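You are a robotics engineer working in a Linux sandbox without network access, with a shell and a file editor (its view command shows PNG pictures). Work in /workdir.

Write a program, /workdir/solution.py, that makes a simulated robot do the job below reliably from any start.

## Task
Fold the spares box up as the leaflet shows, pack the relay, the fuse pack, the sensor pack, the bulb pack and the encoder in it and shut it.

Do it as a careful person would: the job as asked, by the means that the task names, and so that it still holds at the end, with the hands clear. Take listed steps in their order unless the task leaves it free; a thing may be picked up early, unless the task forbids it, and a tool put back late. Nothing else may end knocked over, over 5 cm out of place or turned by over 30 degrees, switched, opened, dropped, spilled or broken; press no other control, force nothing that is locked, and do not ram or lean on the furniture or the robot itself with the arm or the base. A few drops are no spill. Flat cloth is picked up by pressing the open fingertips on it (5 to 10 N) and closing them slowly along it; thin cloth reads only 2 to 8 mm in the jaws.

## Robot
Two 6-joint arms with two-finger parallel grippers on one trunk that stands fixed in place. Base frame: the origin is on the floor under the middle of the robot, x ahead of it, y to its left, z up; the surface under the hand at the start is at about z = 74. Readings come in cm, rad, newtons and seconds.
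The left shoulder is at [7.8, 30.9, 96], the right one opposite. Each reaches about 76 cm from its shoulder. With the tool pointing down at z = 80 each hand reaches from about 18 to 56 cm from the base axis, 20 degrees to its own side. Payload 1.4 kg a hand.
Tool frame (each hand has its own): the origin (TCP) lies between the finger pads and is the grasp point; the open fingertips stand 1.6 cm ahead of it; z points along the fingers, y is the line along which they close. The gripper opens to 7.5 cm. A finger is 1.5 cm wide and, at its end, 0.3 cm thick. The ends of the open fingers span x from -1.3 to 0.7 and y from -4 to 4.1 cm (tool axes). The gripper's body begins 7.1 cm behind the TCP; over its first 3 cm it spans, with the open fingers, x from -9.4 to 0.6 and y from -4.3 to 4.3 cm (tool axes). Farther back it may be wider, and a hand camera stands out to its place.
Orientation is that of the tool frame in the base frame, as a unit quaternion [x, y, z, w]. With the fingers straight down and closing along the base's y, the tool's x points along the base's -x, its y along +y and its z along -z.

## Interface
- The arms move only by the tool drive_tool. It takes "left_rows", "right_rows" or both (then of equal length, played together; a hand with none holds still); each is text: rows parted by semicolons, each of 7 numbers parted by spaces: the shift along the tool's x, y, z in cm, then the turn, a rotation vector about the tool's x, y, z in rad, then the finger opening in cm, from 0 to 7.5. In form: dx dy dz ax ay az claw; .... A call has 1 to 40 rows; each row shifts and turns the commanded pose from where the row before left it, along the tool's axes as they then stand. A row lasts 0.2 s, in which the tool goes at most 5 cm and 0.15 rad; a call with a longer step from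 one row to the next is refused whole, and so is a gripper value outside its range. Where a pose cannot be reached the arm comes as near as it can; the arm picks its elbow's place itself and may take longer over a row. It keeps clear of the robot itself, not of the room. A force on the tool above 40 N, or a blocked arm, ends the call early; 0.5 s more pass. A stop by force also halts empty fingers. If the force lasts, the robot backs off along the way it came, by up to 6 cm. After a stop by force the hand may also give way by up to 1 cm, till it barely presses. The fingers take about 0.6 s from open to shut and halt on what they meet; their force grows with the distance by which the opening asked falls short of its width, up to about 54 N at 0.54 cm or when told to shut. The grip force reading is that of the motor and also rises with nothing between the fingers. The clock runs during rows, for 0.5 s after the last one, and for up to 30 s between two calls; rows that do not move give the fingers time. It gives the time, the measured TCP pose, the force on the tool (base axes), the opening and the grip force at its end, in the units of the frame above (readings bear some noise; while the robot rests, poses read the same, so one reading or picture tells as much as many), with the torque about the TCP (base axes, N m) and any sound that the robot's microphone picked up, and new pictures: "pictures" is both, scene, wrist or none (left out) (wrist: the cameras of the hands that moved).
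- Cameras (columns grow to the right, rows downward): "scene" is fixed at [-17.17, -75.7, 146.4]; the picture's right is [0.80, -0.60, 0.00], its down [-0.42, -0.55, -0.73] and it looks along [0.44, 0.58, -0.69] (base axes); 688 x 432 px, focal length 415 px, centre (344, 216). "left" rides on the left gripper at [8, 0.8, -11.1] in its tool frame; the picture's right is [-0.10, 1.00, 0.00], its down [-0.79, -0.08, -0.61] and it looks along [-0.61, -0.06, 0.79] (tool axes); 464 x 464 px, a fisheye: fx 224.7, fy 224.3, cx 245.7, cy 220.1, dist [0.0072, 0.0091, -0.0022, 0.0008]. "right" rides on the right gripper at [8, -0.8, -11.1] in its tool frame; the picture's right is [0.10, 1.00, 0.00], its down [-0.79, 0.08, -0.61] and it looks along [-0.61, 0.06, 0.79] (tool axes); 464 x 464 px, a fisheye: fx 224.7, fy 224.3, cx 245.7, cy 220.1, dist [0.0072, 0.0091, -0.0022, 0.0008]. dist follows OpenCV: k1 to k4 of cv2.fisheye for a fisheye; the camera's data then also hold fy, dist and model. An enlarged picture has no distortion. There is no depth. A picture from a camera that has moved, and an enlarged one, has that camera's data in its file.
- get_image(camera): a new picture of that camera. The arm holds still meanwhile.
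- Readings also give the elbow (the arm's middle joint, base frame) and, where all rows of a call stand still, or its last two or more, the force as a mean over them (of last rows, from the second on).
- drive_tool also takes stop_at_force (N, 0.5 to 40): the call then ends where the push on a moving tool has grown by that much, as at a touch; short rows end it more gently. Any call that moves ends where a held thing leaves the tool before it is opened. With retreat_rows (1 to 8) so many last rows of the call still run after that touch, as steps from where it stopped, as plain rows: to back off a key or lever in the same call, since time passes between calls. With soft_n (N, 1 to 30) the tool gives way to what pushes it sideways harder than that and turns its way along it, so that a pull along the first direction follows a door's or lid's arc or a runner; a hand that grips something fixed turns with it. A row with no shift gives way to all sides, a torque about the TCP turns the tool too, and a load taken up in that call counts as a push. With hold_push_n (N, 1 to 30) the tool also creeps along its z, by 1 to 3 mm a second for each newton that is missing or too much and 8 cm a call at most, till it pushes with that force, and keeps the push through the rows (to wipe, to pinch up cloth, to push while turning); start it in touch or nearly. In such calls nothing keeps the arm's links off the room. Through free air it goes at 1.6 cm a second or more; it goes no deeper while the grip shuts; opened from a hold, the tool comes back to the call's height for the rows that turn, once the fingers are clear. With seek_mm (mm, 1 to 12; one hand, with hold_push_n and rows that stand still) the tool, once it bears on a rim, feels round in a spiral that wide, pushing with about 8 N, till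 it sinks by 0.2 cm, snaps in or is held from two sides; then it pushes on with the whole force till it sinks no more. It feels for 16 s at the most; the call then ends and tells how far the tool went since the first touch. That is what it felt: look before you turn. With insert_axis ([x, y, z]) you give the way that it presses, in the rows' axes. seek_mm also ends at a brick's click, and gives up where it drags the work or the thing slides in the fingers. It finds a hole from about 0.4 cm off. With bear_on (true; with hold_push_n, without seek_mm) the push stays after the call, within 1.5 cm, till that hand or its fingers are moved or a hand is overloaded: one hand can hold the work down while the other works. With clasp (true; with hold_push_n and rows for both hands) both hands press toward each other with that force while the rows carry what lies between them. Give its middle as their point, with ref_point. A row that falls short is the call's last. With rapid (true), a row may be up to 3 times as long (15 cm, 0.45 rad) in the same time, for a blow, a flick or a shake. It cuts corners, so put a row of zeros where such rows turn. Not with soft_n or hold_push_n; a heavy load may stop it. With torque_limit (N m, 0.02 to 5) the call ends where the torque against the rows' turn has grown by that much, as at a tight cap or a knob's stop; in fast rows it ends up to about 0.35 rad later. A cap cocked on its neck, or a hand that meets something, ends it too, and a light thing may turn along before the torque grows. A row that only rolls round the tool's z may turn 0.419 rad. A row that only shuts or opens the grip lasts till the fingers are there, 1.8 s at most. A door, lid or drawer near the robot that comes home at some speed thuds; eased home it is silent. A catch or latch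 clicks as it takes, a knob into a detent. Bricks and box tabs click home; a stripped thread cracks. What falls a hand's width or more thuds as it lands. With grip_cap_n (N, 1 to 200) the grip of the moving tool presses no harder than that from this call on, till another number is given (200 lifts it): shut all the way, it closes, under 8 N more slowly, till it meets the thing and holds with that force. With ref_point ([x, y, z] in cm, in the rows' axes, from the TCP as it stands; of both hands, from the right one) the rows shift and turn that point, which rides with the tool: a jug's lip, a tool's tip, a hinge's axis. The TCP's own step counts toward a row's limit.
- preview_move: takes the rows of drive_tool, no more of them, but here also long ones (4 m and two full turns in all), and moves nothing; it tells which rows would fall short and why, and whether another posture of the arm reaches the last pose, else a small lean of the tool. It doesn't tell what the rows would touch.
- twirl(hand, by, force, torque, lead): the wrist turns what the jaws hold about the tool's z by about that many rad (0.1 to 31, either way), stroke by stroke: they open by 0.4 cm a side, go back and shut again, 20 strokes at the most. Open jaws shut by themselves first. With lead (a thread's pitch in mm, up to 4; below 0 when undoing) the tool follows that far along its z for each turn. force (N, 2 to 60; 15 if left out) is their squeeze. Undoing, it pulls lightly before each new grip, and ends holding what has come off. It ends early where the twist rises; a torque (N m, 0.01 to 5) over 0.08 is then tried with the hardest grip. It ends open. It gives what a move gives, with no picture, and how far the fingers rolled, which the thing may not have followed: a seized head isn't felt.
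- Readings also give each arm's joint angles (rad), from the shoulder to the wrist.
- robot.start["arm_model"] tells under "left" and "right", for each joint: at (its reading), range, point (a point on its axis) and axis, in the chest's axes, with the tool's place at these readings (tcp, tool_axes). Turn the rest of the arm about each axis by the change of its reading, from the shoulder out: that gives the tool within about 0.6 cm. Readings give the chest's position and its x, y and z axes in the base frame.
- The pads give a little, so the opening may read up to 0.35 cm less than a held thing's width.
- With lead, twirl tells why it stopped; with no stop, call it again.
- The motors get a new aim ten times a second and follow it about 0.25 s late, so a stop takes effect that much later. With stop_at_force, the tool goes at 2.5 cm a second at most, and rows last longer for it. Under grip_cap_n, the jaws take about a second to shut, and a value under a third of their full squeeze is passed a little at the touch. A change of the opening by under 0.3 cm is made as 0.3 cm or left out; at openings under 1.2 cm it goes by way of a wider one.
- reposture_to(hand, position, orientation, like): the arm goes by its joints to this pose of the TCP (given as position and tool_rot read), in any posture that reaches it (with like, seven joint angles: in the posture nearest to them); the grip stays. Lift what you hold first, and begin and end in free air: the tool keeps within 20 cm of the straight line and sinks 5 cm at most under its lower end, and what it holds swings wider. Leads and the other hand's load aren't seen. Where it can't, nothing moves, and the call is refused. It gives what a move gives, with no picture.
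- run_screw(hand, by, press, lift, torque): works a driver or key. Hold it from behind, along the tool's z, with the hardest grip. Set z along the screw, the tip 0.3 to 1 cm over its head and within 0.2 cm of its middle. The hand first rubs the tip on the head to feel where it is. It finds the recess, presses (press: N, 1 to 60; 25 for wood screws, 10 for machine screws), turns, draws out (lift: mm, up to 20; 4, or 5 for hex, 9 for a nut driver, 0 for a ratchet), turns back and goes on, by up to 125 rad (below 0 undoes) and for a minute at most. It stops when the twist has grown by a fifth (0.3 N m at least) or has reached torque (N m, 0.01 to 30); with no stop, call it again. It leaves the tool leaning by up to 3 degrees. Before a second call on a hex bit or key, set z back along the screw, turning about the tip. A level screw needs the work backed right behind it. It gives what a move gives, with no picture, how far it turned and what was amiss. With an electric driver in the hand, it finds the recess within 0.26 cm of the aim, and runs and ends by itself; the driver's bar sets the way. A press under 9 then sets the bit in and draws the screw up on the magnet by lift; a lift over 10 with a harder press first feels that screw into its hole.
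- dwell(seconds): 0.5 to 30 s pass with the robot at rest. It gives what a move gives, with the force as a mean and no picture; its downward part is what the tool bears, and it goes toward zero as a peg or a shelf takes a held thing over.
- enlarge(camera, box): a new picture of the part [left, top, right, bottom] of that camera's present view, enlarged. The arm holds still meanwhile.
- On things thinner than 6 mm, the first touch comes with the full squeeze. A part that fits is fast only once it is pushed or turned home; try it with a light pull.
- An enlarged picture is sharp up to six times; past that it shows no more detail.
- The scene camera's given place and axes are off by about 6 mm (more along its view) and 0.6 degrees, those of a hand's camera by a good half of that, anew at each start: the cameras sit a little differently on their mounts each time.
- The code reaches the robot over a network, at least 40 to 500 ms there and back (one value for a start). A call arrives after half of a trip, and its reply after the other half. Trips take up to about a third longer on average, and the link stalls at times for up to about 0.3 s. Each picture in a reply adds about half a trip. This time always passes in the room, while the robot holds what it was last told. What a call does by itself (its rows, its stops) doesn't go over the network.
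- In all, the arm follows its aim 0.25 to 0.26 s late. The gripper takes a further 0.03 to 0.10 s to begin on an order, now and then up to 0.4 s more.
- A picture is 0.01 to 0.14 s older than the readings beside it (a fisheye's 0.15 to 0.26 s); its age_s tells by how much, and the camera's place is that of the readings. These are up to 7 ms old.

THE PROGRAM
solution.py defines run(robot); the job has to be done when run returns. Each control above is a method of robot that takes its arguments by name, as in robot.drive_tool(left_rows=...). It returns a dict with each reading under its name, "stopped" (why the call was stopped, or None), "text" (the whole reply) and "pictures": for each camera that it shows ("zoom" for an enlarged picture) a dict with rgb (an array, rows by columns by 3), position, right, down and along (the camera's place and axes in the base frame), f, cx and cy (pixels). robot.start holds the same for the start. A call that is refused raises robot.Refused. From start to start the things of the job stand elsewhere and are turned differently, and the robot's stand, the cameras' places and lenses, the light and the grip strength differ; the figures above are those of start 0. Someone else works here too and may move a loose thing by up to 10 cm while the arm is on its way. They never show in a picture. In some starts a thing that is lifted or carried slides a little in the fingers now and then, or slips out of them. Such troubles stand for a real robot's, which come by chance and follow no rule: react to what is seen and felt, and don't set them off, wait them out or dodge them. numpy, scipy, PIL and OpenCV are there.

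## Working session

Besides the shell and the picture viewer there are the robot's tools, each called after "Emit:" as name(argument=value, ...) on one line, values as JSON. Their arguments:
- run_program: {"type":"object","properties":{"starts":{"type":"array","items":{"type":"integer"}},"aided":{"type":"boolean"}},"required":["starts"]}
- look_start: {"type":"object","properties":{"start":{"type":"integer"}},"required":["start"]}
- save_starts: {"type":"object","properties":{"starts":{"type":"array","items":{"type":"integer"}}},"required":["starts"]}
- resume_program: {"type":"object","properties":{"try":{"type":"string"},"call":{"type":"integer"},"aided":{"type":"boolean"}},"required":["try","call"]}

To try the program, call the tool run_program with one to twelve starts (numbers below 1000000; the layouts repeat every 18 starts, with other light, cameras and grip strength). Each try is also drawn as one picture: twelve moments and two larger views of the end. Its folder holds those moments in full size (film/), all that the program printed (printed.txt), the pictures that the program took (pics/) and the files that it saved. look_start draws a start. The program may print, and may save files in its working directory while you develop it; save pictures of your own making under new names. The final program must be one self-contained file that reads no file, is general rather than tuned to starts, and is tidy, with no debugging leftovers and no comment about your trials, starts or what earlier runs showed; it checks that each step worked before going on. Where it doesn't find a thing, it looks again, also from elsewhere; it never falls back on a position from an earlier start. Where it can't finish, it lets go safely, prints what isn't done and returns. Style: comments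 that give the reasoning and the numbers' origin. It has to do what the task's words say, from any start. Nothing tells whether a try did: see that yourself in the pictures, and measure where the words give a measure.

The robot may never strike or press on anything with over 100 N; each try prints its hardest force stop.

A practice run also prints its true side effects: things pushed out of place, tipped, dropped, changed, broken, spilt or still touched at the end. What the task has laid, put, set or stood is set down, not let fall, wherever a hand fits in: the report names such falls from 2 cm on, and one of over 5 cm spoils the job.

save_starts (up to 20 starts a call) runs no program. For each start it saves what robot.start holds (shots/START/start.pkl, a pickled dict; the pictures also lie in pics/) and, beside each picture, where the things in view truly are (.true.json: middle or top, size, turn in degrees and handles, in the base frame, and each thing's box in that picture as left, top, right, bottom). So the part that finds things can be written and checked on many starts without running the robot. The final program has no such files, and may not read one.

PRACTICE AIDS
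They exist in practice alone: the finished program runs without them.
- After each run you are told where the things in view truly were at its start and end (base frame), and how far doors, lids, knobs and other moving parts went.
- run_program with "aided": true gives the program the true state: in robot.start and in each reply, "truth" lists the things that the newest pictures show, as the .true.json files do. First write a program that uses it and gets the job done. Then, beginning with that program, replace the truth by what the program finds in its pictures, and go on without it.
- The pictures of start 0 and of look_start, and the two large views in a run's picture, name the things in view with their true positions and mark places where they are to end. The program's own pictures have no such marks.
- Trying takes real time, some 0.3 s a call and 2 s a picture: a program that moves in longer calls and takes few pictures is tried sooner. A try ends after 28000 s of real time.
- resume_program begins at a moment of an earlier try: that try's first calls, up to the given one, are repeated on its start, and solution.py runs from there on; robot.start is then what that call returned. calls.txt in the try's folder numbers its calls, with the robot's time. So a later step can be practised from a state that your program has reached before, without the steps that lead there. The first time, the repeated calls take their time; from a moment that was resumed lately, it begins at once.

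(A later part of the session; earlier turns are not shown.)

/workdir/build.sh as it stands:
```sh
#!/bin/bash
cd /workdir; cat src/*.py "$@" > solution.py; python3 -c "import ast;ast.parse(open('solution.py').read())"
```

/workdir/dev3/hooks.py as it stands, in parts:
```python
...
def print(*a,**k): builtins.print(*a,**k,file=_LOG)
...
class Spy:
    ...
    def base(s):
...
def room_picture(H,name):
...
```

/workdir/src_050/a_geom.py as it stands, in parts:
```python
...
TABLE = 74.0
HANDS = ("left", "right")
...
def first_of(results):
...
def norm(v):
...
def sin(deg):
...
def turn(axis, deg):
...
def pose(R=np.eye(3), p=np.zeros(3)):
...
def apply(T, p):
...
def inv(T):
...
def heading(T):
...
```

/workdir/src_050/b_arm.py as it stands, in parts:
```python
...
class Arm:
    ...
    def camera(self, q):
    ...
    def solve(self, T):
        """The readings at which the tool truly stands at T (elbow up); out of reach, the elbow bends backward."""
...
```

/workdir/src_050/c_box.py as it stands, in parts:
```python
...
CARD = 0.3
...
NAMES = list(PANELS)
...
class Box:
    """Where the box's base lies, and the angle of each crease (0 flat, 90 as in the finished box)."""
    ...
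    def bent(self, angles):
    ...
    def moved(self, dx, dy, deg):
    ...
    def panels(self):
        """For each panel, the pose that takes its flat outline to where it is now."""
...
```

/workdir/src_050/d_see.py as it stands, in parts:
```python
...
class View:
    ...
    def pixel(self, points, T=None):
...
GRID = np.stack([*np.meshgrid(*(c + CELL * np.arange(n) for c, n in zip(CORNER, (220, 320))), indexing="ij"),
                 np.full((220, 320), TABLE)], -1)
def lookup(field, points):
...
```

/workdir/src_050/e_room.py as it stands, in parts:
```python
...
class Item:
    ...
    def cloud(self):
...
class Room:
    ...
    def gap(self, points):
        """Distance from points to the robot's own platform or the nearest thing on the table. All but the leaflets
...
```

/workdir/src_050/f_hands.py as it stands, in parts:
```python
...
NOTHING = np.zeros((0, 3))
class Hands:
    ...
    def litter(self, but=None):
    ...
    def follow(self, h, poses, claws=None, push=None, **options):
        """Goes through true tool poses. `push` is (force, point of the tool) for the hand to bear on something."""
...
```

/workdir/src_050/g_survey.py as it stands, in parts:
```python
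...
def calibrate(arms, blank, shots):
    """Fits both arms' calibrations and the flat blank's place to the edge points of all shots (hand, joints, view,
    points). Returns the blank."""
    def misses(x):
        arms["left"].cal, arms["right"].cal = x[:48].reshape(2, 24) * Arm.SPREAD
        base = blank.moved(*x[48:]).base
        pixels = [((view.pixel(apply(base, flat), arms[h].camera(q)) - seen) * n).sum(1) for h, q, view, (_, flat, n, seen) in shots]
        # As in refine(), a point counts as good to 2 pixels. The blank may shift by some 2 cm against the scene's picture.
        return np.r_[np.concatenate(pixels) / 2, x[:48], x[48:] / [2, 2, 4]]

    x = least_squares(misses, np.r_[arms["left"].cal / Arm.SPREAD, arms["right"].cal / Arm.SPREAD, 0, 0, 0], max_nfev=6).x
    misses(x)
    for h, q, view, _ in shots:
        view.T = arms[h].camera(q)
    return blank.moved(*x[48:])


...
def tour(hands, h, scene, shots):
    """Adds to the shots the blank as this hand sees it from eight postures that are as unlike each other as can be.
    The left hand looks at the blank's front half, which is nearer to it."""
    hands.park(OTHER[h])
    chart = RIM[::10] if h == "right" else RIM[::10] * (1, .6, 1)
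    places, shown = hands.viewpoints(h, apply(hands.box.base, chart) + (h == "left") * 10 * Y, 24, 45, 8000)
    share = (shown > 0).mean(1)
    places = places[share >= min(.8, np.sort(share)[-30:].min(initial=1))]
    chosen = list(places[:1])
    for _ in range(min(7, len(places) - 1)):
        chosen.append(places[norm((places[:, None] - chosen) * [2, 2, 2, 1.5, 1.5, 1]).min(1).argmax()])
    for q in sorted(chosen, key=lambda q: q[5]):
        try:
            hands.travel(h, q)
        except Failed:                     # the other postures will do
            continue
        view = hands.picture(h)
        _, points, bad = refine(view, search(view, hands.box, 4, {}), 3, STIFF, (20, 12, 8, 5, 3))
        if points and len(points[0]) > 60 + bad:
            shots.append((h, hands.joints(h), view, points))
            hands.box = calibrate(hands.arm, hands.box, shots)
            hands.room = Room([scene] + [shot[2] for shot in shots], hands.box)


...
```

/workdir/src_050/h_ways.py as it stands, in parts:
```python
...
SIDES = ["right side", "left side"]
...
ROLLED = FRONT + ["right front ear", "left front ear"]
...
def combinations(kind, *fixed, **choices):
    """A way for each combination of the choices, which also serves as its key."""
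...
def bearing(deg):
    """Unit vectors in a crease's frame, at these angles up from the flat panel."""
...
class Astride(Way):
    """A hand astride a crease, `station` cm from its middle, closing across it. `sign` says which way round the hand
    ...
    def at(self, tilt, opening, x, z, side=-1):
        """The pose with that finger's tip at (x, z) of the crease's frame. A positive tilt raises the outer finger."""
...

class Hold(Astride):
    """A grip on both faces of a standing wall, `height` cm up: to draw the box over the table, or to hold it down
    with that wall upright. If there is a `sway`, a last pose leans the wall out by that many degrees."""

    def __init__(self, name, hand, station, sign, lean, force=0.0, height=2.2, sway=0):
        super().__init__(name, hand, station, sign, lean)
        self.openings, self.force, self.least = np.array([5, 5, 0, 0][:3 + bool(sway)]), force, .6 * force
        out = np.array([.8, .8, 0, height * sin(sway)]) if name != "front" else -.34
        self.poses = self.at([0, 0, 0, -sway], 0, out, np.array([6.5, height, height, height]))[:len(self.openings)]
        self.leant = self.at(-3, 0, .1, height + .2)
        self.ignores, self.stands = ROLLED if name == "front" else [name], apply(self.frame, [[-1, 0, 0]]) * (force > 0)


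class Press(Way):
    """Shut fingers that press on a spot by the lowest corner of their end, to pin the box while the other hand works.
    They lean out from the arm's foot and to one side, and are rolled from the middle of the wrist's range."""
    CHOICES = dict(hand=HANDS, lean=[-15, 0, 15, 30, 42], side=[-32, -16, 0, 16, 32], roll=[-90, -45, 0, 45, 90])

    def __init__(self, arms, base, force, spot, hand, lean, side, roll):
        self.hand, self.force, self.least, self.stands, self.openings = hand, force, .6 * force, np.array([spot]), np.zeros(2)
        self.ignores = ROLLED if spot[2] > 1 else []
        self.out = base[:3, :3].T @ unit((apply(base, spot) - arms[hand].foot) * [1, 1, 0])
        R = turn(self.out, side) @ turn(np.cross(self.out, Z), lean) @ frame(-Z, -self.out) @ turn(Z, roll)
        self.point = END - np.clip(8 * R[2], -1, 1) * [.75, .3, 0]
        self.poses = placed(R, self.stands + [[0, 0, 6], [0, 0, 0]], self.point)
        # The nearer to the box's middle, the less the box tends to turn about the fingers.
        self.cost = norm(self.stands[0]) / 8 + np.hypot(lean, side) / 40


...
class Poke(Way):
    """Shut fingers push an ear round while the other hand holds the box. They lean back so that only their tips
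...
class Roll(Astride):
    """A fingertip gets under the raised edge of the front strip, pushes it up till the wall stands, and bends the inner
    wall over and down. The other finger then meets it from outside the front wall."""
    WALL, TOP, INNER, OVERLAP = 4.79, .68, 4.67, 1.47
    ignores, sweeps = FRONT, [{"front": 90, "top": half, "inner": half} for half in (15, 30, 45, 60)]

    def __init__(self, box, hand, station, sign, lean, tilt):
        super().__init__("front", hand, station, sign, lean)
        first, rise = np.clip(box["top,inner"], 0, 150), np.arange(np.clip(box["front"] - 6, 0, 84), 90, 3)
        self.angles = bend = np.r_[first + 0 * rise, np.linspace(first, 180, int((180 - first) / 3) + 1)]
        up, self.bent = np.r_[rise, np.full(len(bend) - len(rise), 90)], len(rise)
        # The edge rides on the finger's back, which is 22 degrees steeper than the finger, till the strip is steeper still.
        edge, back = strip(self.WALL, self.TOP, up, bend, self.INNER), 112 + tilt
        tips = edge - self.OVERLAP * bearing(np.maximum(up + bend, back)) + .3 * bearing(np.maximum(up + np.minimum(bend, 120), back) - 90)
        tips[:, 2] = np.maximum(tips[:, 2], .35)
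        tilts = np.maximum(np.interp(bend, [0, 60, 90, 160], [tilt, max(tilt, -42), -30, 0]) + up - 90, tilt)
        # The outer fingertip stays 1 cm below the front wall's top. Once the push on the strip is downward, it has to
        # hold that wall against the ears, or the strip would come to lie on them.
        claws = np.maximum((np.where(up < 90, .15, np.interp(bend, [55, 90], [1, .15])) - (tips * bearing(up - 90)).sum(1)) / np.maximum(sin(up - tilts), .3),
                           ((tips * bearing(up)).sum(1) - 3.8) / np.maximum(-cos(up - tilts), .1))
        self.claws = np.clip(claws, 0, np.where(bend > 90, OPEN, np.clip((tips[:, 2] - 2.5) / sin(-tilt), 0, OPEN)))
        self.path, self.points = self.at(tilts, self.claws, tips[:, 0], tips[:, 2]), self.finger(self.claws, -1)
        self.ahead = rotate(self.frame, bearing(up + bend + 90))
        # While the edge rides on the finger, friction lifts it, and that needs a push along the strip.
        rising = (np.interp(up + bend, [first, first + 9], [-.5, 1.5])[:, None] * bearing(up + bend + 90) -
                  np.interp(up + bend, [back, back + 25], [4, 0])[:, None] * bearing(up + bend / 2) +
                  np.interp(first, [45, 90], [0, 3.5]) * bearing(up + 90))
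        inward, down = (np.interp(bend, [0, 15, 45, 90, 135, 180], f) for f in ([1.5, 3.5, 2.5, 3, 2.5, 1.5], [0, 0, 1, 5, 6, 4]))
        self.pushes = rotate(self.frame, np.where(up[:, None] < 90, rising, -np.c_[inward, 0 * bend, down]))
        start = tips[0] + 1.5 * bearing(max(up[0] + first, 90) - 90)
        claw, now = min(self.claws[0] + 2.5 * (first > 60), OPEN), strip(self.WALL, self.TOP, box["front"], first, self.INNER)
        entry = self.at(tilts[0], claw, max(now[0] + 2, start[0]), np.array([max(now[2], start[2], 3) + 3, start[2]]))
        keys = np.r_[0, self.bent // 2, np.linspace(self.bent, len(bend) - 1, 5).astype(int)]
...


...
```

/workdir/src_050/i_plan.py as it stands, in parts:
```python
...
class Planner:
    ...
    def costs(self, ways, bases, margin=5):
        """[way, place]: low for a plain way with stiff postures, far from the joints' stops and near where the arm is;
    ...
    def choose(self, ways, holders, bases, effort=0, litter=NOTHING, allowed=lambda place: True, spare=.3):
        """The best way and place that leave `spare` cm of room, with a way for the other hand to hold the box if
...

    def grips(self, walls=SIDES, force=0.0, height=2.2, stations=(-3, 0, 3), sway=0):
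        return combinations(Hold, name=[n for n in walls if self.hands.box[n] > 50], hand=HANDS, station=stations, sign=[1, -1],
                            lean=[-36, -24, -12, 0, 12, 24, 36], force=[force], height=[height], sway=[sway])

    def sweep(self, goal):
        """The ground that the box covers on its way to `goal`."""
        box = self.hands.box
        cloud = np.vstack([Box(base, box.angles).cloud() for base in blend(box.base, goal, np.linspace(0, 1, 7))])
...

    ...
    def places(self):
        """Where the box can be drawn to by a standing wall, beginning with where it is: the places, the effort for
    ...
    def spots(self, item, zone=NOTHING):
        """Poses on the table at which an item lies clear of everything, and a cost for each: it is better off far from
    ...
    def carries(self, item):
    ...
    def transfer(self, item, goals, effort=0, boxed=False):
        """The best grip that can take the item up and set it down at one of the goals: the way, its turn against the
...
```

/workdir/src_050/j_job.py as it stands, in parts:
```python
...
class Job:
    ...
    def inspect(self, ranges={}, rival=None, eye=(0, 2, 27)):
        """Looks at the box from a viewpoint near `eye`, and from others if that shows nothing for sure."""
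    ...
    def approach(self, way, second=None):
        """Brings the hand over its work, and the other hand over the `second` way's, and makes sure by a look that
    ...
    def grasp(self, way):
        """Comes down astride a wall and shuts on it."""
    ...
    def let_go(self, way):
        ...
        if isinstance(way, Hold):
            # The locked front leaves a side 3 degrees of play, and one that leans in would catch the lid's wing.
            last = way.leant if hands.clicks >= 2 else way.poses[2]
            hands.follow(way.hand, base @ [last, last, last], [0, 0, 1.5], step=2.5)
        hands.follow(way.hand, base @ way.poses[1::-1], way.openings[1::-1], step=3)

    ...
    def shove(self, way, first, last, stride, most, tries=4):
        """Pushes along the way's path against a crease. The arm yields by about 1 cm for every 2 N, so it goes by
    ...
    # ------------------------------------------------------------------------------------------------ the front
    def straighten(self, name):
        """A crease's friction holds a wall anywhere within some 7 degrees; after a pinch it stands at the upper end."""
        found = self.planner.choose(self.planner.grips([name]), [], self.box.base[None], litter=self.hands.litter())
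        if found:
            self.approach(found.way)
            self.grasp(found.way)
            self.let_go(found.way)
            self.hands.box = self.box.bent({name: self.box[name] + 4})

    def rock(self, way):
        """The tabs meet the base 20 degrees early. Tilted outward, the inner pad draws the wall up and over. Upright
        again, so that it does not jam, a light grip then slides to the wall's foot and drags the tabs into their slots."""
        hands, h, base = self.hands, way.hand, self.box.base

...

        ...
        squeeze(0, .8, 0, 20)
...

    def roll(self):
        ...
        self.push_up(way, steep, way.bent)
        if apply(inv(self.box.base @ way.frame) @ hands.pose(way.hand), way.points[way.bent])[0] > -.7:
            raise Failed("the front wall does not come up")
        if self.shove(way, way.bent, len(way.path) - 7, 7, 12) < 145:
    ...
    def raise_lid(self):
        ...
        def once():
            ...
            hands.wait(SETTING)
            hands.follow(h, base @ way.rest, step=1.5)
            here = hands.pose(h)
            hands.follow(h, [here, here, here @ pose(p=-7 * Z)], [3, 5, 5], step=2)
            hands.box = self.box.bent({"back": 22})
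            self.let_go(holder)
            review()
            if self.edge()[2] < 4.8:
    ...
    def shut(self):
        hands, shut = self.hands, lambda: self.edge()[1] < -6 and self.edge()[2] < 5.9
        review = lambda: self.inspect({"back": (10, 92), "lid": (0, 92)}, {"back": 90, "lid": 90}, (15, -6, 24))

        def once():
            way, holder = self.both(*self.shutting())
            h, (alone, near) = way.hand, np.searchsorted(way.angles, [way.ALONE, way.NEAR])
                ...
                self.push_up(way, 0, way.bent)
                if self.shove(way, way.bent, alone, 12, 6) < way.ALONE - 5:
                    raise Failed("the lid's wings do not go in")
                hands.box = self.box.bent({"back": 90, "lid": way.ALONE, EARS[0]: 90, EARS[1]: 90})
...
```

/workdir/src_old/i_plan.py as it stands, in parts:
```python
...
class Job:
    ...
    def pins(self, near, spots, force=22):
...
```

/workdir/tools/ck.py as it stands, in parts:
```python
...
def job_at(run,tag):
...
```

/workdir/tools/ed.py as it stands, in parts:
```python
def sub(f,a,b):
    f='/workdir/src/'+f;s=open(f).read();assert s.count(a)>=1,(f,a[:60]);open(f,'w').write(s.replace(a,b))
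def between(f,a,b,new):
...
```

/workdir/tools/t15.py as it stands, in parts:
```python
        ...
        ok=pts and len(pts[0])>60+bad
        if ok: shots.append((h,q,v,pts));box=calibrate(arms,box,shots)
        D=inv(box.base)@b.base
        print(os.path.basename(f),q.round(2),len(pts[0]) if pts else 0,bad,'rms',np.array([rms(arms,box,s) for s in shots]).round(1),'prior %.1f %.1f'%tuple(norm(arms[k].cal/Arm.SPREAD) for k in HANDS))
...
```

```bash
cd /workdir/tools; cat ed.py; cat > /tmp/e1.py <<'EOF'
from ed import *
S='/workdir/src/'
# ---- calibration
sub(S+'g_survey.py','''    points). Returns the blank."""''','''    points). Returns the blank, and the pixels by which each shot's points are off."""''')
sub(S+'g_survey.py','''    misses(x)
    for h, q, view, _ in shots:
        view.T = arms[h].camera(q)
    return blank.moved(*x[48:])
''','''    parts = np.split(2 * misses(x), np.cumsum([len(points[0]) for *_, points in shots]))
    for h, q, view, _ in shots:
        view.T = arms[h].camera(q)
    return blank.moved(*x[48:]), [np.sqrt(np.mean(part ** 2)) for part in parts[:-1]]
''')
sub(S+'g_survey.py','''            hands.box = calibrate(hands.arm, hands.box, shots)
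''','''            hands.box, errors = calibrate(hands.arm, hands.box, shots)
            # True shots agree to under a pixel. One in which an edge was taken for its neighbour stands out once
            # there are enough others.
            while max(errors) > 1.5 and sum(shot[0] == h for shot in shots) > 3:
                del shots[np.argmax(errors)]
                hands.box, errors = calibrate(hands.arm, hands.box, shots)
''')
# ---- roll
sub(S+'h_ways.py','''    WALL, TOP, INNER, OVERLAP = 4.79, .68, 4.67, 1.47
''','''    WALL, TOP, INNER = 4.79, .68, 4.67
''')
sub(S+'h_ways.py','''        tips = edge - self.OVERLAP * bearing(''','''        # The top's two creases lie so close that a push far out bends only the weaker one, and the tabs then hang too
        # high. So the tip goes down to 1.6 cm from them as soon as there is room, and stays there till the top is bent.
        overlap = np.minimum(np.interp(up + 2 * bend, [70, 115], [1.47, 3.1]), np.interp(bend, [115, 150], [3.1, 1.47]))
        tips = edge - overlap[:, None] * bearing(''')
sub(S+'h_ways.py','''[tilt, max(tilt, -42), -30, 0])''','''[tilt, max(tilt, -46), max(tilt, -37), 0])''')
sub(S+'h_ways.py','''        rising = (np.interp(up + bend, [first, first + 9], [-.5, 1.5])[:, None] * bearing(up + bend + 90) -
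                  np.interp(up + bend, [back, back + 25], [4, 0])[:, None] * bearing(up + bend / 2) +
                  np.interp(first, [45, 90], [0, 3.5]) * bearing(up + 90))
        inward, down = (np.interp(bend, [0, 15, 45, 90, 135, 180], f) for f in ([1.5, 3.5, 2.5, 3, 2.5, 1.5], [0, 0, 1, 5, 6, 4]))
''','''        # A strip that is steep already needs less of it, and would fold under it.
        along = np.interp(up + bend, [back, back + 25, back + 50], [4, 1, 0]) * np.interp(first, [30, 50], [1, .4])
        rising = (np.interp(up + bend, [first, first + 9], [-.5, 1.8])[:, None] * bearing(up + bend + 90) -
                  along[:, None] * bearing(up + bend / 2) + np.interp(first, [45, 90], [0, 3.5]) * bearing(up + 90))
        inward, down = (np.interp(bend, [0, 15, 45, 90, 115, 150, 180], f)
                        for f in ([1.5, 3.5, 3.5, 3, 3, 2.2, 1.5], [0, 0, 2, 8, 8.5, 5.5, 4]))
''')
sub(S+'j_job.py','''        if apply(inv(self.box.base @ way.frame) @ hands.pose(way.hand), way.points[way.bent])[0] > -.7:
''','''        if apply(inv(self.box.base) @ hands.pose(way.hand), way.points[way.bent])[1] < apply(way.path, way.points)[way.bent, 1] - 1:
''')
# ---- grips on locked sides
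between(S+'h_ways.py','class Hold(Astride):','class Press(Way):','''class Hold(Astride):
    """A grip on both faces of a standing wall, `height` cm up and leaning out by `slant` degrees: to draw the box over
    the table, or to hold it down with that wall upright. If there is a `sway`, a last pose leans it out by that much."""

    def __init__(self, name, hand, station, sign, lean, force=0.0, height=2.2, slant=0, sway=0):
        super().__init__(name, hand, station, sign, lean)
        self.openings, self.force, self.least = np.array([5, 5, 0, 0][:3 + bool(sway)]), force, .6 * force
        slants = np.array([slant, slant, slant, sway])
        out = height * sin(slants) + [.8, .8, 0, 0] if name != "front" else -.34
        self.poses = self.at(-slants, 0, out, np.array([6.5, height, height, height]))[:len(self.openings)]
        self.ignores, self.stands = ROLLED if name == "front" else [name], apply(self.frame, [[-1, 0, 0]]) * (force > 0)


class Nudge(Hold):
    """A grip on a wing of the raised lid that leans it in."""

    def __init__(self, box, name, hand, station, sign, lean):
        super().__init__(name, hand, station, sign, lean, sway=-16)
        self.poses = inv(box.base) @ box.panels()[NAMES.index("lid")] @ self.poses


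''')
between(S+'i_plan.py','    def grips(self','    def sweep(self','''    def grips(self, walls=SIDES, force=0.0, height=2.2, stations=(-3, 0, 3), sway=0):
        # The locked front leaves a side 3 degrees of play, and one that is left leaning in would catch the lid's wing.
        box = self.hands.box
        return combinations(Hold, name=[n for n in walls if box[n] > 50], hand=HANDS, station=stations, sign=[1, -1],
                            lean=range(-36, 37, 12), force=[force], height=[height], slant=[4 * (box["front"] >= 80)], sway=[sway])

''')
sub(S+'j_job.py','''            # The locked front leaves a side 3 degrees of play, and one that leans in would catch the lid's wing.
            last = way.leant if hands.clicks >= 2 else way.poses[2]
            hands.follow(way.hand, base @ [last, last, last], [0, 0, 1.5], step=2.5)
''','''            hands.follow(way.hand, base @ way.poses[[2, 2, 2]], [0, 0, 1.5], step=2.5)
''')
between(S+'j_job.py','    def straighten(self','    def rock(self','''    def straighten(self, name):
        """A crease's friction holds a side or a wing anywhere within some 7 degrees; a pinch takes it to the right end."""
        ways = self.planner.grips([name]) if name in SIDES else combinations(Nudge, self.box, name=[name], station=[-2, 0, 2], **Astride.CHOICES)
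        found = self.planner.choose(ways, [], self.box.base[None], litter=self.hands.litter())
        if found:
            print("straighten", found.way.key)  # dbg
            self.approach(found.way)
            self.grasp(found.way)
            self.hands.follow(found.way.hand, self.box.base @ found.way.poses[-1], step=1.5, still=1)
            self.let_go(found.way)
            self.hands.box = self.box.bent({name: min(self.box[name] + 4, 89)})

''')
sub(S+'j_job.py','''            hands.follow(h, base @ way.rest, step=1.5)
            here = hands.pose(h)
            hands.follow(h, [here, here, here @ pose(p=-7 * Z)], [3, 5, 5], step=2)
            hands.box = self.box.bent({"back": 22})
            self.let_go(holder)
''','''            hands.follow(h, base @ way.rest, step=1.5)
            self.let_go(holder)
            here = hands.pose(h)
            hands.follow(h, [here, here, here @ pose(p=-7 * Z)], [3, 5, 5], step=2)
            hands.box = self.box.bent({"back": 22})
''')
sub(S+'j_job.py','''        review = lambda: self.inspect({"back": (10, 92), "lid": (0, 92)}, {"back": 90, "lid": 90}, (15, -6, 24))

        def once():
            way, holder''','''        review, strays = lambda: self.inspect({"back": (10, 92), "lid": (0, 92)}, {"back": 90, "lid": 90}, (15, -6, 24)), []

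        def once():
            while strays:
                self.straighten(strays.pop())
            way, holder''')
sub(S+'j_job.py','''                if self.shove(way, way.bent, alone, 12, 6) < way.ALONE - 5:
''','''                if self.shove(way, way.bent, alone, 12, 4, tries=0) < way.ALONE - 5:
                    strays[:] = SIDES + ["right wing", "left wing"]
''')
EOF
python /tmp/e1.py; cd ..; ./build.sh dev3/hooks.py; cat tools/ck.py; sed -n '/===== turning/,$p' runs/050_start11/log.txt | grep -E "plan|FAILED|Poke|draw|carry" | head -30 | cut -c1-200
```

```text
def sub(f,a,b):
    f='/workdir/src/'+f;s=open(f).read();assert s.count(a)>=1,(f,a[:60]);open(f,'w').write(s.replace(a,b))
def between(f,a,b,new):
    f='/workdir/src/'+f;s=open(f).read();i=s.index(a);j=s.index(b,i);open(f,'w').write(s[:i]+new+s[j:])
# loads a checkpoint of a real run as a job that can plan
import sys,pickle,glob,os,builtins
from common import *
os.makedirs('/tmp/ck',exist_ok=True);os.chdir('/tmp/ck')
G=load_src(*'abcdefghijk');exec(open('/workdir/dev3/hooks.py').read(),G);G['print']=builtins.print
globals().update({k:v for k,v in G.items() if not k.startswith('__') and k not in('start','run','look','save')})
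class Dummy:
    def __init__(s,st): s.start=st;s.Refused=Exception
def job_at(run,tag):
    c=pickle.load(open(glob.glob('/workdir/runs/%s/ck_*_%s.pkl'%(run,tag))[0],'rb'))
    return revive(c,Spy(Dummy(start(int(run.split('start')[1])%18))))
def survey_views(run):
    job=job_at(run,'s1');arms=job.hands.arm;n=int(glob.glob('/workdir/runs/%s/ck_*_s1.pkl'%run)[0].split('_')[-2]);V=[]
    st=start(int(run.split('start')[1])%18);b=[arms[h].balls(arms[h].joints(st[h+'_joint angles']),OPEN) for h in HANDS]
    for f in sorted(glob.glob('/workdir/runs/%s/pics/*.png'%run))[3:]:
        k=int(os.path.basename(f)[:3]);cam=f.split('_')[-1][:-4];p=pic(f)
        if k>n: break
        if k==1: V.append(View(p,camera_pose(p),np.vstack([x[0] for x in b]),np.concatenate([x[1] for x in b])+2))
        elif cam!='scene' and k>4:
            a=arms[cam];cal=a.cal;a.cal=0*cal;q=a.solve(camera_pose(p)@inv(a.mount));a.cal=cal
            c,r=a.balls(q,OPEN);V.append(View(p,a.camera(q),c,r+.5))
    return job,V
('Poke', 'left front ear', 'left', -30, 0, 1) ('Press', (4, 4, 0.15), 'right', 0, 0, 45) cost 3.0
('Poke', 'right back ear', 'right', 90, 0.33, 0.35) ('Press', (-4, -4, 0.15), 'left', 0, 0, -90) cost 4.3
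  plan: here None there 5.4 ('Poke', 'right front ear', 'left', -30, 0, 1)
draw ('Hold', 'right side', 'right', 3, -1, 0, 0.0, 2.2, 0) [ 44.  -12.5] -166
('Poke', 'right front ear', 'left', -30, 0, 1) ('Press', (0, 10.5, 0.15), 'right', 0, 0, 45) cost 4.0
  plan: here None there 7.0 ('Poke', 'left back ear', 'right', -30, 0, 1)
   FAILED the sensor pack can't be got out of the way
   FAILED the sensor pack can't be got out of the way
   FAILED the sensor pack can't be got out of the way
   FAILED the sensor pack can't be got out of the way
  plan: here None there 16.3 ('Poke', 'left back ear', 'right', -30, 0, 1)
   FAILED the sensor pack can't be got out of the way
   FAILED the sensor pack can't be got out of the way
   FAILED the sensor pack can't be got out of the way
   FAILED the sensor pack can't be got out of the way
  plan: here None there 25.5 ('Poke', 'left back ear', 'right', -30, 0, 1)
   FAILED the sensor pack can't be got out of the way
   FAILED the sensor pack can't be got out of the way
   FAILED the sensor pack can't be got out of the way
   FAILED the sensor pack can't be got out of the way
  plan: here None there 34.8 ('Poke', 'left back ear', 'right', 0, 0.33, 0.35)
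   FAILED the sensor pack can't be got out of the way
   FAILED the sensor pack can't be got out of the way
   FAILED the sensor pack can't be got out of the way
   FAILED the sensor pack can't be got out of the way
  plan: here None there 43.9 ('Poke', 'left back ear', 'right', 0, 0.33, 0.35)
   FAILED the sensor pack can't be got out of the way
   FAILED the sensor pack can't be got out of the way
   FAILED the sensor pack can't be got out of the way
   FAILED the sensor pack can't be got out of the wayTraceback (most recent call last):
  File "/tmp/e1.py", line 1, in <module>
    from ed import *
ModuleNotFoundError: No module named 'ed'
```

```bash
cd /workdir/tools; sed -i "s#^S='/workdir/src/'#S=''#" /tmp/e1.py; PYTHONPATH=. python /tmp/e1.py; cd ..; ./build.sh dev3/hooks.py; cat > tools/t16.py <<'EOF'
from ck import *
job=job_at('050_start11','s2');P=job.planner;H=job.hands
for i in H.loose: print(i.name,i.T[:2,3].round(1),round(heading(i.T)))
item=[i for i in H.loose if i.name=='sensor pack'][0]
H.box=Box(pose(turn(Z,-166),[44,-12.5,74.15]),H.box.bent({'left front ear':90,'right front ear':90,'right back ear':90}).angles)
grips=P.carries(item);yaws=np.array([0,180,18,-18,162,198.]);turns=pose(turn(Z,yaws))
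up=P.costs(grips,item.T@turns,3)
for g,w in enumerate(grips):
    if np.isfinite(up[g]).any(): print(w.key,up[g].round(1),[round(P.gap(w,item.T@turns[k],H.litter(item),H.box),1) for k in range(6) if np.isfinite(up[g,k])])
goals,eff=P.spots(item);print(len(goals),np.unique(goals[:,:2,3],axis=0))
print(P.transfer(item,goals,eff))
room_picture(H,'/workdir/pics/a.png')
im=cv2.imread('/workdir/pics/a.png');cv2.imwrite('/workdir/pics/a.png',cv2.resize(im,None,fx=3,fy=3,interpolation=0))
EOF
cd tools; export OMP_NUM_THREADS=1 OPENBLAS_NUM_THREADS=1; python t16.py; sed -n '/===== turning/,$p' ../runs/050_start11/log.txt | grep -E "look" | sed -n '1p;8,12p' | cut -c1-200; grep -E "^   (relay|fuse|sensor|bulb|enc)|carry|put off" ../runs/050_start11/log.txt | cut -c1-200
```

```text
relay [35.  18.8] 56
bulb pack [68.6  7.8] 44
encoder [58.5 12.1] 0
fuse pack [62.1  0.2] 180
sensor pack [47.  15.6] -136
('Carry', 'left', 0, -47, 3) [inf 2.6 inf inf inf 2.4] [np.float64(-1.2), np.float64(-1.2)]
('Carry', 'left', 0, -47, 1.6) [inf 3.3 inf inf inf 3.1] [np.float64(-1.2), np.float64(-1.2)]
('Carry', 'left', 0, -40, 3) [inf 2.4 inf inf inf 2.1] [np.float64(-0.0), np.float64(-0.0)]
('Carry', 'left', 0, -40, 1.6) [inf 3.1 inf inf inf 2.8] [np.float64(-0.0), np.float64(-0.0)]
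('Carry', 'left', 0, -30, 3) [inf 2.1 2.1 inf inf 1.7] [np.float64(1.7), np.float64(-1.5), np.float64(1.7)]
('Carry', 'left', 0, -30, 1.6) [inf 2.8 2.8 inf inf 2.4] [np.float64(1.7), np.float64(-1.5), np.float64(1.7)]
('Carry', 'left', 0, -15, 3) [1.6 1.9 1.3 inf inf 1.3] [np.float64(-0.9), np.float64(3.5), np.float64(-0.9), np.float64(3.6)]
('Carry', 'left', 0, -15, 1.6) [2.3 2.6 2.  inf inf 2. ] [np.float64(-0.9), np.float64(3.5), np.float64(-0.9), np.float64(3.6)]
('Carry', 'left', 0, 0, 3) [0.7 2.2 0.7 0.7 inf 0.8] [np.float64(0.9), np.float64(1.6), np.float64(1.1), np.float64(-0.3), np.float64(4.1)]
('Carry', 'left', 0, 0, 1.6) [1.4 2.9 1.4 1.4 inf 1.5] [np.float64(0.6), np.float64(1.6), np.float64(1.1), np.float64(-0.0), np.float64(4.1)]
('Carry', 'left', 0, 15, 3) [1.1 inf 1.2 1.  inf 1.5] [np.float64(2.3), np.float64(3.5), np.float64(1.3), np.float64(4.1)]
('Carry', 'left', 0, 15, 1.6) [1.8 inf 1.9 1.7 inf 2.2] [np.float64(2.2), np.float64(3.2), np.float64(1.2), np.float64(4.0)]
('Carry', 'left', 0, 30, 3) [1.6 inf 1.7 1.5 inf 2.5] [np.float64(3.7), np.float64(4.0), np.float64(2.5), np.float64(0.9)]
('Carry', 'left', 0, 30, 1.6) [2.3 inf 2.4 2.2 inf 3.2] [np.float64(3.6), np.float64(4.0), np.float64(2.7), np.float64(0.9)]
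('Carry', 'left', 0, 40, 3) [1.9 inf 2.2 1.9 inf 4.3] [np.float64(3.5), np.float64(3.5), np.float64(3.3), np.float64(-1.5)]
('Carry', 'left', 0, 40, 1.6) [2.6 inf 2.9 2.6 inf 5. ] [np.float64(3.5), np.float64(3.5), np.float64(3.3), np.float64(-1.5)]
('Carry', 'left', 0, 47, 3) [2.2 inf 2.5 2.1 inf inf] [np.float64(1.7), np.float64(1.7), np.float64(1.7)]
('Carry', 'left', 0, 47, 1.6) [2.9 inf 3.2 2.8 inf inf] [np.float64(1.7), np.float64(1.7), np.float64(1.7)]
('Carry', 'right', 0, 40, 3) [2.1 inf 2.1 2.1 inf inf] [np.float64(3.5), np.float64(3.5), np.float64(3.3)]
('Carry', 'right', 0, 40, 1.6) [2.8 inf 2.8 2.8 inf inf] [np.float64(3.5), np.float64(3.5), np.float64(3.3)]
('Carry', 'right', 0, 47, 3) [2.2 inf 2.2 2.2 inf inf] [np.float64(1.7), np.float64(1.7), np.float64(1.7)]
('Carry', 'right', 0, 47, 1.6) [2.9 inf 2.9 2.9 inf inf] [np.float64(1.7), np.float64(1.7), np.float64(1.7)]
592 [[42.5 15. ]
 [45.  15. ]
 [47.5 15. ]
 [70.  17.5]
 [70.  20. ]
 [72.5 17.5]
 [72.5 20. ]
 [72.5 22.5]
 [75.  15. ]
 [75.  17.5]
 [75.  20. ]
 [75.  22.5]
 [75.  25. ]
 [77.5 12.5]
 [77.5 15. ]
 [77.5 17.5]
 [77.5 20. ]
 [77.5 22.5]
 [77.5 25. ]
 [77.5 27.5]
 [80.   7.5]
 [80.  10. ]
 [80.  12.5]
 [80.  15. ]
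 [80.  17.5]
 [80.  20. ]
 [80.  22.5]
 [80.  25. ]
 [80.  27.5]
 [82.5  7.5]
 [82.5 10. ]
 [82.5 12.5]
 [82.5 15. ]
 [82.5 17.5]
 [82.5 20. ]
 [82.5 22.5]
 [82.5 25. ]
 [82.5 27.5]
 [85.  12.5]
 [85.  15. ]
 [85.  17.5]
 [85.  20. ]
 [85.  22.5]
 [85.  25. ]
 [85.  27.5]
 [87.5 15. ]
 [87.5 17.5]
 [87.5 20. ]
 [87.5 22.5]
 [87.5 25. ]
 [87.5 27.5]
 [90.  15. ]
 [90.  17.5]
 [90.  20. ]
 [90.  22.5]
 [90.  25. ]
 [90.  27.5]
 [92.5 17.5]
 [92.5 20. ]
 [92.5 22.5]
 [92.5 25. ]
 [92.5 27.5]
 [92.5 30. ]
 [95.  17.5]
 [95.  20. ]
 [95.  22.5]
 [95.  25. ]
 [95.  27.5]
 [95.  30. ]
 [97.5 35. ]
 [97.5 37.5]
 [97.5 40. ]
 [97.5 42.5]
 [97.5 45. ]]
(<Carry object at 0x7f2357ae9250>, array([[1., 0., 0., 0.],
       [0., 1., 0., 0.],
       [0., 0., 1., 0.],
       [0., 0., 0., 1.]]), array([[-1. , -0. ,  0. , 42.5],
       [ 0. , -1. ,  0. , 15. ],
       [ 0. ,  0. ,  1. , 74. ],
       [ 0. ,  0. ,  0. ,  1. ]]))
  look[226 544s] r ok d [ 0.03 -0.01 -0.05] -0.0 at [35.6 -8.5] -143 true (36.1, -8.8, 74.2, -143.0, 0) Rside=81/81 Lside=82/80 Lfe=-1/-0 cpu0.4
  look[278 657s] r ok d [-0.22  0.25 -0.01] -0.2 at [ 44.1 -12.4] -166 true (44.3, -12.8, 74.2, -166.0, 0) Rside=77/82 Rbe=95/95 Lside=77/74 Lfe=88/87 cpu0.4
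  look[283 670s] r ok d [ 0.29  0.27 -0.  ] 0.4 at [ 43.9 -12.7] -166 true (44.3, -12.8, 74.2, -166.0, 0) Rside=77/82 Rbe=94/95 Lside=76/74 Lfe=88/87? cpu0.3
  look[287 675s] l ok d [-0.02 -0.08 -0.04] -0.3 at [ 43.9 -12.6] -166 true (44.3, -12.8, 74.1, -166.0, 0) Rside=82/82 Rbe=94/95 Lside=76/74 Lfe=87/87? cpu0.3
  look[300 711s] r ok d [-0.04 -0.05  0.14] 0.1 at [ 44.  -12.6] -166 true (44.3, -12.8, 74.1, -166.0, 0) Rside=76/76 Rfe=87/85 Rbe=94/95 Lside=75/74 Lfe=87/87 cpu2.2
  look[302 722s] r ok d [ 0.07 -0.1  -0.09] 0.4 at [ 43.9 -12.5] -165 true (44.3, -12.8, 74.1, -166.0, 0) Rside=76/76 Rfe=87/85? Rbe=94/95 Lside=75/74 Lfe=87/87 cpu1.6
   relay at [35.  18.8] 56 true (35.6, 18.9, 75.1, -123.0, 0, '')
   fuse pack at [34.9  8. ] -68 true (35.2, 8.0, 74.9, 112.0, 0, '')
   sensor pack at [48.3 12. ] 48 true (48.7, 11.9, 75.1, 52.0, 0, '')
   bulb pack at [68.6  7.8] 44 true (68.8, 7.7, 75.0, -130.0, 0, '')
   encoder at [58.5 12.1] 0 true (59.1, 11.5, 75.2, -174.0, 0, '')
carry fuse pack ('Carry', 'left', 0, 47, 3) [34.91  7.99] -> [62.5  0. ]
   put off by [ 0.37 -0.16] at [62.1  0.2] 180 true (62.7, -0.2, 74.9, 180.0, 0, '')
carry sensor pack ('Carry', 'left', 0, 0, 3) [48.3  12.02] -> [47.5 15. ]
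   put off by [-0.04 -0.77] at [47.  15.6] -136 true (47.4, 15.1, 75.1, 45.0, 0, '')
```

View /workdir/pics/a.png

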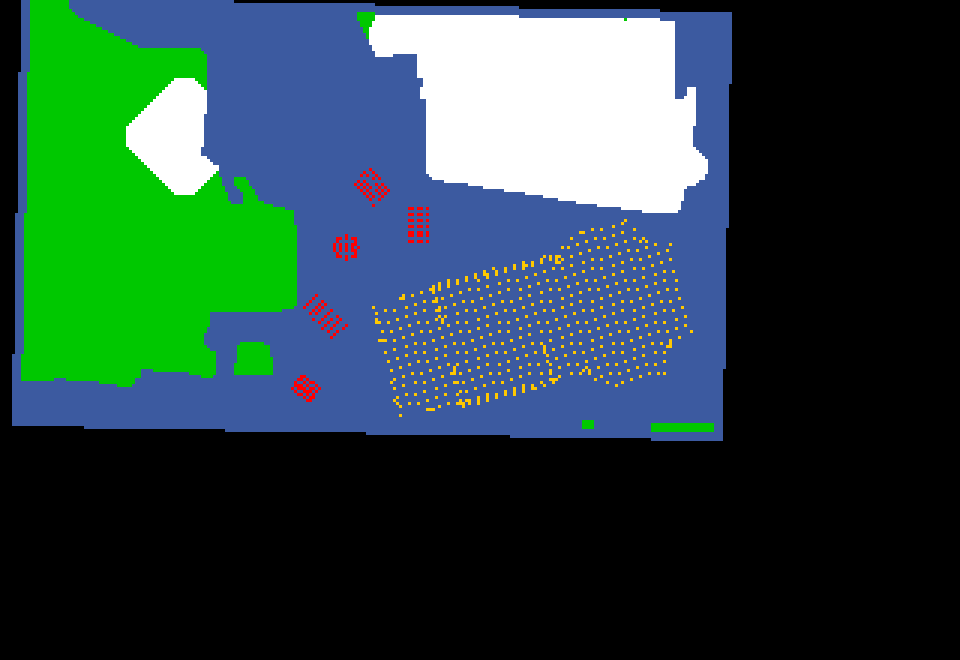

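```bash
cd /workdir/tools; cat > /tmp/e2.py <<'EOF'
from ed import *
between('i_plan.py','    def spots(self','    def carries(self','''    def spots(self, item, zone=NOTHING):
        """Poses on the table at which an item lies clear of everything, and a cost for each: it is better off far from
        the box and the `zone`, with 1.5 cm more room than it needs, and where several pictures have shown bare table."""
        room, p = self.hands.room, GRID[::4, ::4].reshape(-1, 3)
        p = p[np.min([norm((p - arm.foot)[:, :2]) for arm in self.hands.arm.values()], 0) < 68]
        apart = lambda cloud: cdist(p[:, :2], cloud[:, :2]).min(1, initial=np.inf) - item.size[0] / 2
        free = apart(np.vstack([self.hands.box.cloud(), zone]))
        spare = np.min([lookup(room.inland, p) - 2.5, lookup(room.to_things, p) - 4, lookup(room.to_tall, p) - 5.5,
                        free - 1.8, apart(self.hands.litter(item)) - 2], 0)
        effort = np.maximum(15 - free, 0) / 4 + 2 * (lookup(room.to_doubt, p) < 4) + 3 * np.maximum(1.5 - spare, 0)
        return pose(turn(Z, np.arange(0, 360, 45.0)[:, None]), p[spare > 0]).reshape(-1, 4, 4), np.tile(effort[spare > 0], 8)

''')
EOF
PYTHONPATH=. python /tmp/e2.py; cat > t17.py <<'EOF'
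from ck import *
import time
job=job_at('050_start11','s2');P=job.planner;H=job.hands
H.box=Box(pose(turn(Z,-166),[44,-12.5,74.15]),H.box.bent({'left front ear':87,'right front ear':87,'right back ear':94,'right side':76,'left side':75}).angles)
spots = [(x, y, CARD / 2) for x in (-4, 0, 4) for y in (-4, 0, 4)] + [(0, y, CARD / 2) for y in (-10.5, 10.5, 17)]
ch=combinations(Poke, job.box, name=['left back ear'], **Poke.CHOICES),job.pins(spots,18)
bases,effort,grip=P.places()
there=first_of(P.choose(*ch,bases,effort,allowed=lambda p:not p or grip(p),spare=s) for s in (1.2,.7))
goal=bases[there.place];print(there.way.key,there.holder.key,goal[:2,3],heading(goal),there.cost)
drawer=grip(there.place)
uses=[(w,goal) for w in (there.way,there.holder,drawer)]+[(drawer,job.box.base)];ground=P.sweep(goal)
balls = [H.arm[way.hand].balls(H.arm[way.hand].solve(base @ way.poses), way.openings) for way, base in uses]
centres = np.vstack([ground] + [c.reshape(-1, 3) for c, _ in balls])
radii = np.concatenate([np.ones(len(ground))] + [np.tile(r, len(c)) for c, r in balls])
zone = centres[centres[:, 2] - radii < TABLE + 4]
for item in H.loose:
    d=(cdist(item.cloud(), centres) - radii).min();print(item.name,d)
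    if d<1:
        t=time.time();g,e=P.spots(item,zone);print(len(g)//8,np.unique(g[:,:2,3],axis=0).tolist());f=P.transfer(item,g,e);print(f and (f[0].key,f[2][:2,3],heading(f[2])),time.time()-t)
EOF
export OMP_NUM_THREADS=1 OPENBLAS_NUM_THREADS=1; python t17.py; cat ../src/e_room.py | sed -n 1,75p
```

```text
('Poke', 'left back ear', 'right', -30, 0, 1) ('Press', (0, -10.5, 0.15), 'left', 0, 0, 0) [39.5 -5. ] 158.99999999999997 7.249527019894568
relay 1.6497978814532712
bulb pack 10.221130694105499
encoder 2.2236895753117887
fuse pack 5.279002481302182
sensor pack -0.5034007785461392
45 [[32.0, 26.0], [32.0, 28.0], [32.0, 30.0], [32.0, 32.0], [32.0, 34.0], [32.0, 36.0], [32.0, 38.0], [32.0, 40.0], [32.0, 42.0], [32.0, 44.0], [32.0, 46.0], [32.0, 54.0], [32.0, 56.0], [32.0, 58.0], [32.0, 60.0], [32.0, 62.0], [32.0, 64.0], [34.0, -48.0], [36.0, -48.0], [44.0, 20.0], [52.0, 16.0], [54.0, -48.0], [56.0, -48.0], [58.0, -48.0], [60.0, -48.0], [60.0, -10.0], [60.0, -8.0], [62.0, -16.0], [62.0, -14.0], [62.0, -12.0], [62.0, -10.0], [62.0, -8.0], [66.0, 16.0], [68.0, 16.0], [68.0, 18.0], [70.0, 16.0], [70.0, 18.0], [70.0, 20.0], [70.0, 22.0], [70.0, 24.0], [72.0, 16.0], [72.0, 18.0], [72.0, 20.0], [72.0, 22.0], [72.0, 24.0]]
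(('Carry', 'left', 0, 0, 3), array([32., 42.]), np.float64(-45.000000000000014)) 0.42316436767578125


# ---------------------------------------------------------------------------------------------------- the items
# Length, width and height, measured on pictures. The encoder is round.
SIZES = {"relay": (3.6, 2.8, 2.2), "fuse pack": (5.5, 3, 1.8), "sensor pack": (6.6, 3, 2.2), "bulb pack": (4.8, 3.4, 2),
         "encoder": (3.8, 3.8, 2.4)}


class Item:
    """A thing to pack; T is the pose of the middle of its foot."""

    def __init__(self, name, T=None):
        self.name, self.T, self.size = name, T, np.array(SIZES[name])
        self.bother = 1.2              # what a plan pays for having to carry this item out of its way
        grid = np.array(list(itertools.product(np.linspace(-1, 1, 7), np.linspace(-1, 1, 5), (0, 1, 2))))
        if name == "encoder":
            grid[:, :2] /= np.maximum(norm(grid[:, :2]), 1)[:, None]
        self.points = grid * self.size / 2

    def cloud(self):
        return apply(self.T, self.points)


def likeness(view, name, box, others):
    """Where the picture has this item's own colour, and how much each pixel speaks for the item (1) or for the table
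    or card round it (-1). The packs have white labels; the encoder is dark grey, with glare and white print, so it
    is not looked for where the `others` (the other items' points) are."""
    warm, green = view.warm, view.green
    # Light from the card dulls the blue of a pack in the box, but there it can't be taken for the table's blue.
    covered = lambda clouds: filled(warm.shape, [cv2.convexHull(view.pixel(cloud).astype(np.float32)) for cloud in clouds]) > 0
    boxed = covered([apply(box.base, list(itertools.product(np.linspace(-9, 9, 5), np.linspace(-7.4, 7.4, 5), (0, 2.4))))])
    colours = {"relay": (warm > .2) & (green > -.09), "fuse pack": (warm > .1) & (green < -.07),
               "sensor pack": warm < np.where(boxed, -.07, -.26), "bulb pack": green > .06}
    coloured = np.any(list(colours.values()), 0)
    # Shadows leave some half of the light round them. Where two colours meet, a thin band may look like table or card.
    level = view.light / (cv2.medianBlur(np.clip(view.light, 1, 255).astype(np.uint8), 61))
    ground = sum(cv2.morphologyEx(np.uint8(mask & ~coloured & (level > .48)), cv2.MORPH_OPEN, np.ones((4, 4)))
                 for mask in (warm < -.08, warm > .045)) > 0
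    shown = ~view.blind & ~(covered(others if name == "encoder" else []) & ~ground)
    own = colours.get(name, ~ground & ~coloured) & shown
    return own, (np.where(ground, -1, own | ~coloured & (name != "relay")) * shown).astype(np.float32)


def spot(view, name, box, others, wanted):
    """The places, among those that `wanted` allows, where the picture shows the item, with how well: up to 2 if the
    item's outline is full of it and has only table or card round it."""
    own, fits = likeness(view, name, box, others)
    item, cell, half = Item(name), .12, 70
    count, _, stats, middles = cv2.connectedComponentsWithStats(cv2.morphologyEx(own.astype(np.uint8), cv2.MORPH_CLOSE, np.ones((5, 5))))
    patch = np.stack([*np.meshgrid(*[cell * np.arange(-half, half + 1)] * 2), np.zeros((2 * half + 1,) * 2)], -1)
    found = []
    for k in range(1, count):
        ray = view.ray(middles[k])
        seed = view.at_height(ray, TABLE + item.size[2] / 2) - item.size[2] / 2 * Z
        scale = view.focal[0] / norm(seed - view.T[:3, 3])
        share = stats[k, cv2.CC_STAT_AREA] / scale ** 2 / item.size[:2].prod()
        if ray[2] > -.35 or scale < 3 or not (.4 if name in ("relay", "encoder") else .06) < share < 2.2 or not wanted(seed):
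            continue
        # The picture and the item's outline are both cast on the table, where a shift is all that is left to find.
        middle = view.at_height(ray, TABLE)
        px, best = view.pixel(middle + patch), (-np.inf,)
        seen = sample(fits, px)
        for yaws in ([0],) if name == "encoder" else (np.arange(0, 180, 12), np.arange(-8, 9, 2)):
            for yaw in yaws + (best[1] if len(best) > 1 else 0) * np.ones(1):
                cast = view.at_height(unit(apply(pose(turn(Z, yaw), seed), item.points) - view.T[:3, 3]), TABLE)
                shape = filled((101, 101), [cv2.convexHull(((cast - middle)[:, :2] / cell + 50).astype(np.float32))])
                ring = cv2.dilate(shape, np.ones((11, 11))) - shape
                score = cv2.matchTemplate(seen, shape / shape.sum() - ring / ring.sum(), cv2.TM_CCORR)
                _, top, _, (x, y) = cv2.minMaxLoc(score)
                if top > best[0]:
                    best = (top, yaw, x, y, shape)
        quality, yaw, x, y, shape = best
        tint = (sample(own.astype(np.float32), px)[y:y + 101, x:x + 101] * shape).sum() / shape.sum()
        if quality > 1 and tint > (.45 if name in ("relay", "encoder") else .08):
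            found.append((quality, scale, pose(turn(Z, yaw), seed + cell * np.array([x + 50 - half, y + 50 - half, 0]))))
```

```bash
cd /workdir/tools; python - <<'EOF'
s=open('t15.py').read()
s=s.replace("""        if ok: shots.append((h,q,v,pts));box=calibrate(arms,box,shots)
""","""        if ok:
            shots.append((h,q,v,pts));box,errors=calibrate(arms,box,shots)
            while max(errors)>1.5 and sum(s[0]==h for s in shots)>3:
                del shots[np.argmax(errors)];box,errors=calibrate(arms,box,shots)
""")
open('t15.py','w').write(s)
EOF
export OMP_NUM_THREADS=1 OPENBLAS_NUM_THREADS=1; python t15.py 050_start14 | cut -c1-200; cd ..; ./build.sh dev3/hooks.py; ls runs/050_start13/ck* runs/050_start15/ck* runs/050_start23/ck*
```

```text
010_right.png [ 0.65  0.7   1.68  1.33 -0.55 -1.87] 178 7 rms [0.4] prior 0.0 0.8
013_right.png [-0.94 -0.21  2.16  1.33  0.57 -1.85] 177 30 rms [0.4 0.8] prior 0.0 7.1
016_right.png [ 1.06 -0.42  2.42  1.22 -0.67 -1.27] 198 2 rms [0.5 1.3 0.8] prior 0.0 9.5
019_right.png [-0.03  0.16  1.81  1.25 -0.   -0.34] 240 0 rms [0.4 0.3 0.5] prior 0.0 3.4
027_right.png [-0.8   0.8   1.71  1.35  0.64  0.69] 181 0 rms [0.5 0.3 0.5 0.5] prior 0.0 4.4
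030_right.png [-1.16 -0.33  2.3   1.3   0.46  1.33] 227 2 rms [0.5 0.4 0.5 0.5 0.5] prior 0.0 4.6
033_right.png [ 0.89  0.1   2.03  1.31 -0.53  1.54] 192 58 rms [0.4 0.3 0.5 0.5 0.5 0.7] prior 0.0 5.2
037_left.png [-1.26  0.15  1.52  1.1   0.27 -1.82] 148 82 rms [0.5 0.3 0.5 0.5 0.5 0.7 1. ] prior 6.2 6.7
040_left.png [-0.36  0.99  1.19  1.32 -1.17 -1.39] 226 5 rms [0.4 0.3 0.5 0.5 0.5 0.7 2.  1.1] prior 13.5 5.7
042_left.png [-0.52 -0.11  2.54  0.03 -0.61 -1.24] 235 11 rms [0.4 0.3 0.5 0.5 0.5 0.7 3.3 1.1 1. ] prior 14.9 5.3
046_left.png [-0.98  0.65  1.5   0.47 -0.28  0.06] 138 27 rms [0.4 0.3 0.5 0.5 0.5 0.7 0.5 0.4 0.3] prior 1.7 5.2
058_left.png [-0.68  0.11  1.99  0.59 -0.58  1.66] 214 7 rms [0.4 0.3 0.5 0.5 0.5 0.7 0.5 0.4 0.3 0.5] prior 2.3 5.2
061_left.png [-1.11  0.77  0.96  1.23 -0.19  1.75] 230 12 rms [0.4 0.3 0.5 0.5 0.5 0.7 0.5 0.4 0.4 0.5 0.4] prior 2.5 5.2
runs/050_start13/ck_167_s2.pkl
runs/050_start13/ck_306_s3.pkl
runs/050_start13/ck_40_s1.pkl
runs/050_start15/ck_141_s2.pkl
runs/050_start15/ck_338_s3.pkl
runs/050_start15/ck_39_s1.pkl
runs/050_start23/ck_174_s2.pkl
runs/050_start23/ck_307_s3.pkl
runs/050_start23/ck_434_s4.pkl
runs/050_start23/ck_46_s1.pkl
runs/050_start23/ck_578_s5.pkl
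runs/050_start23/ck_602_s6.pkl
runs/050_start23/ck_713_s7.pkl
```

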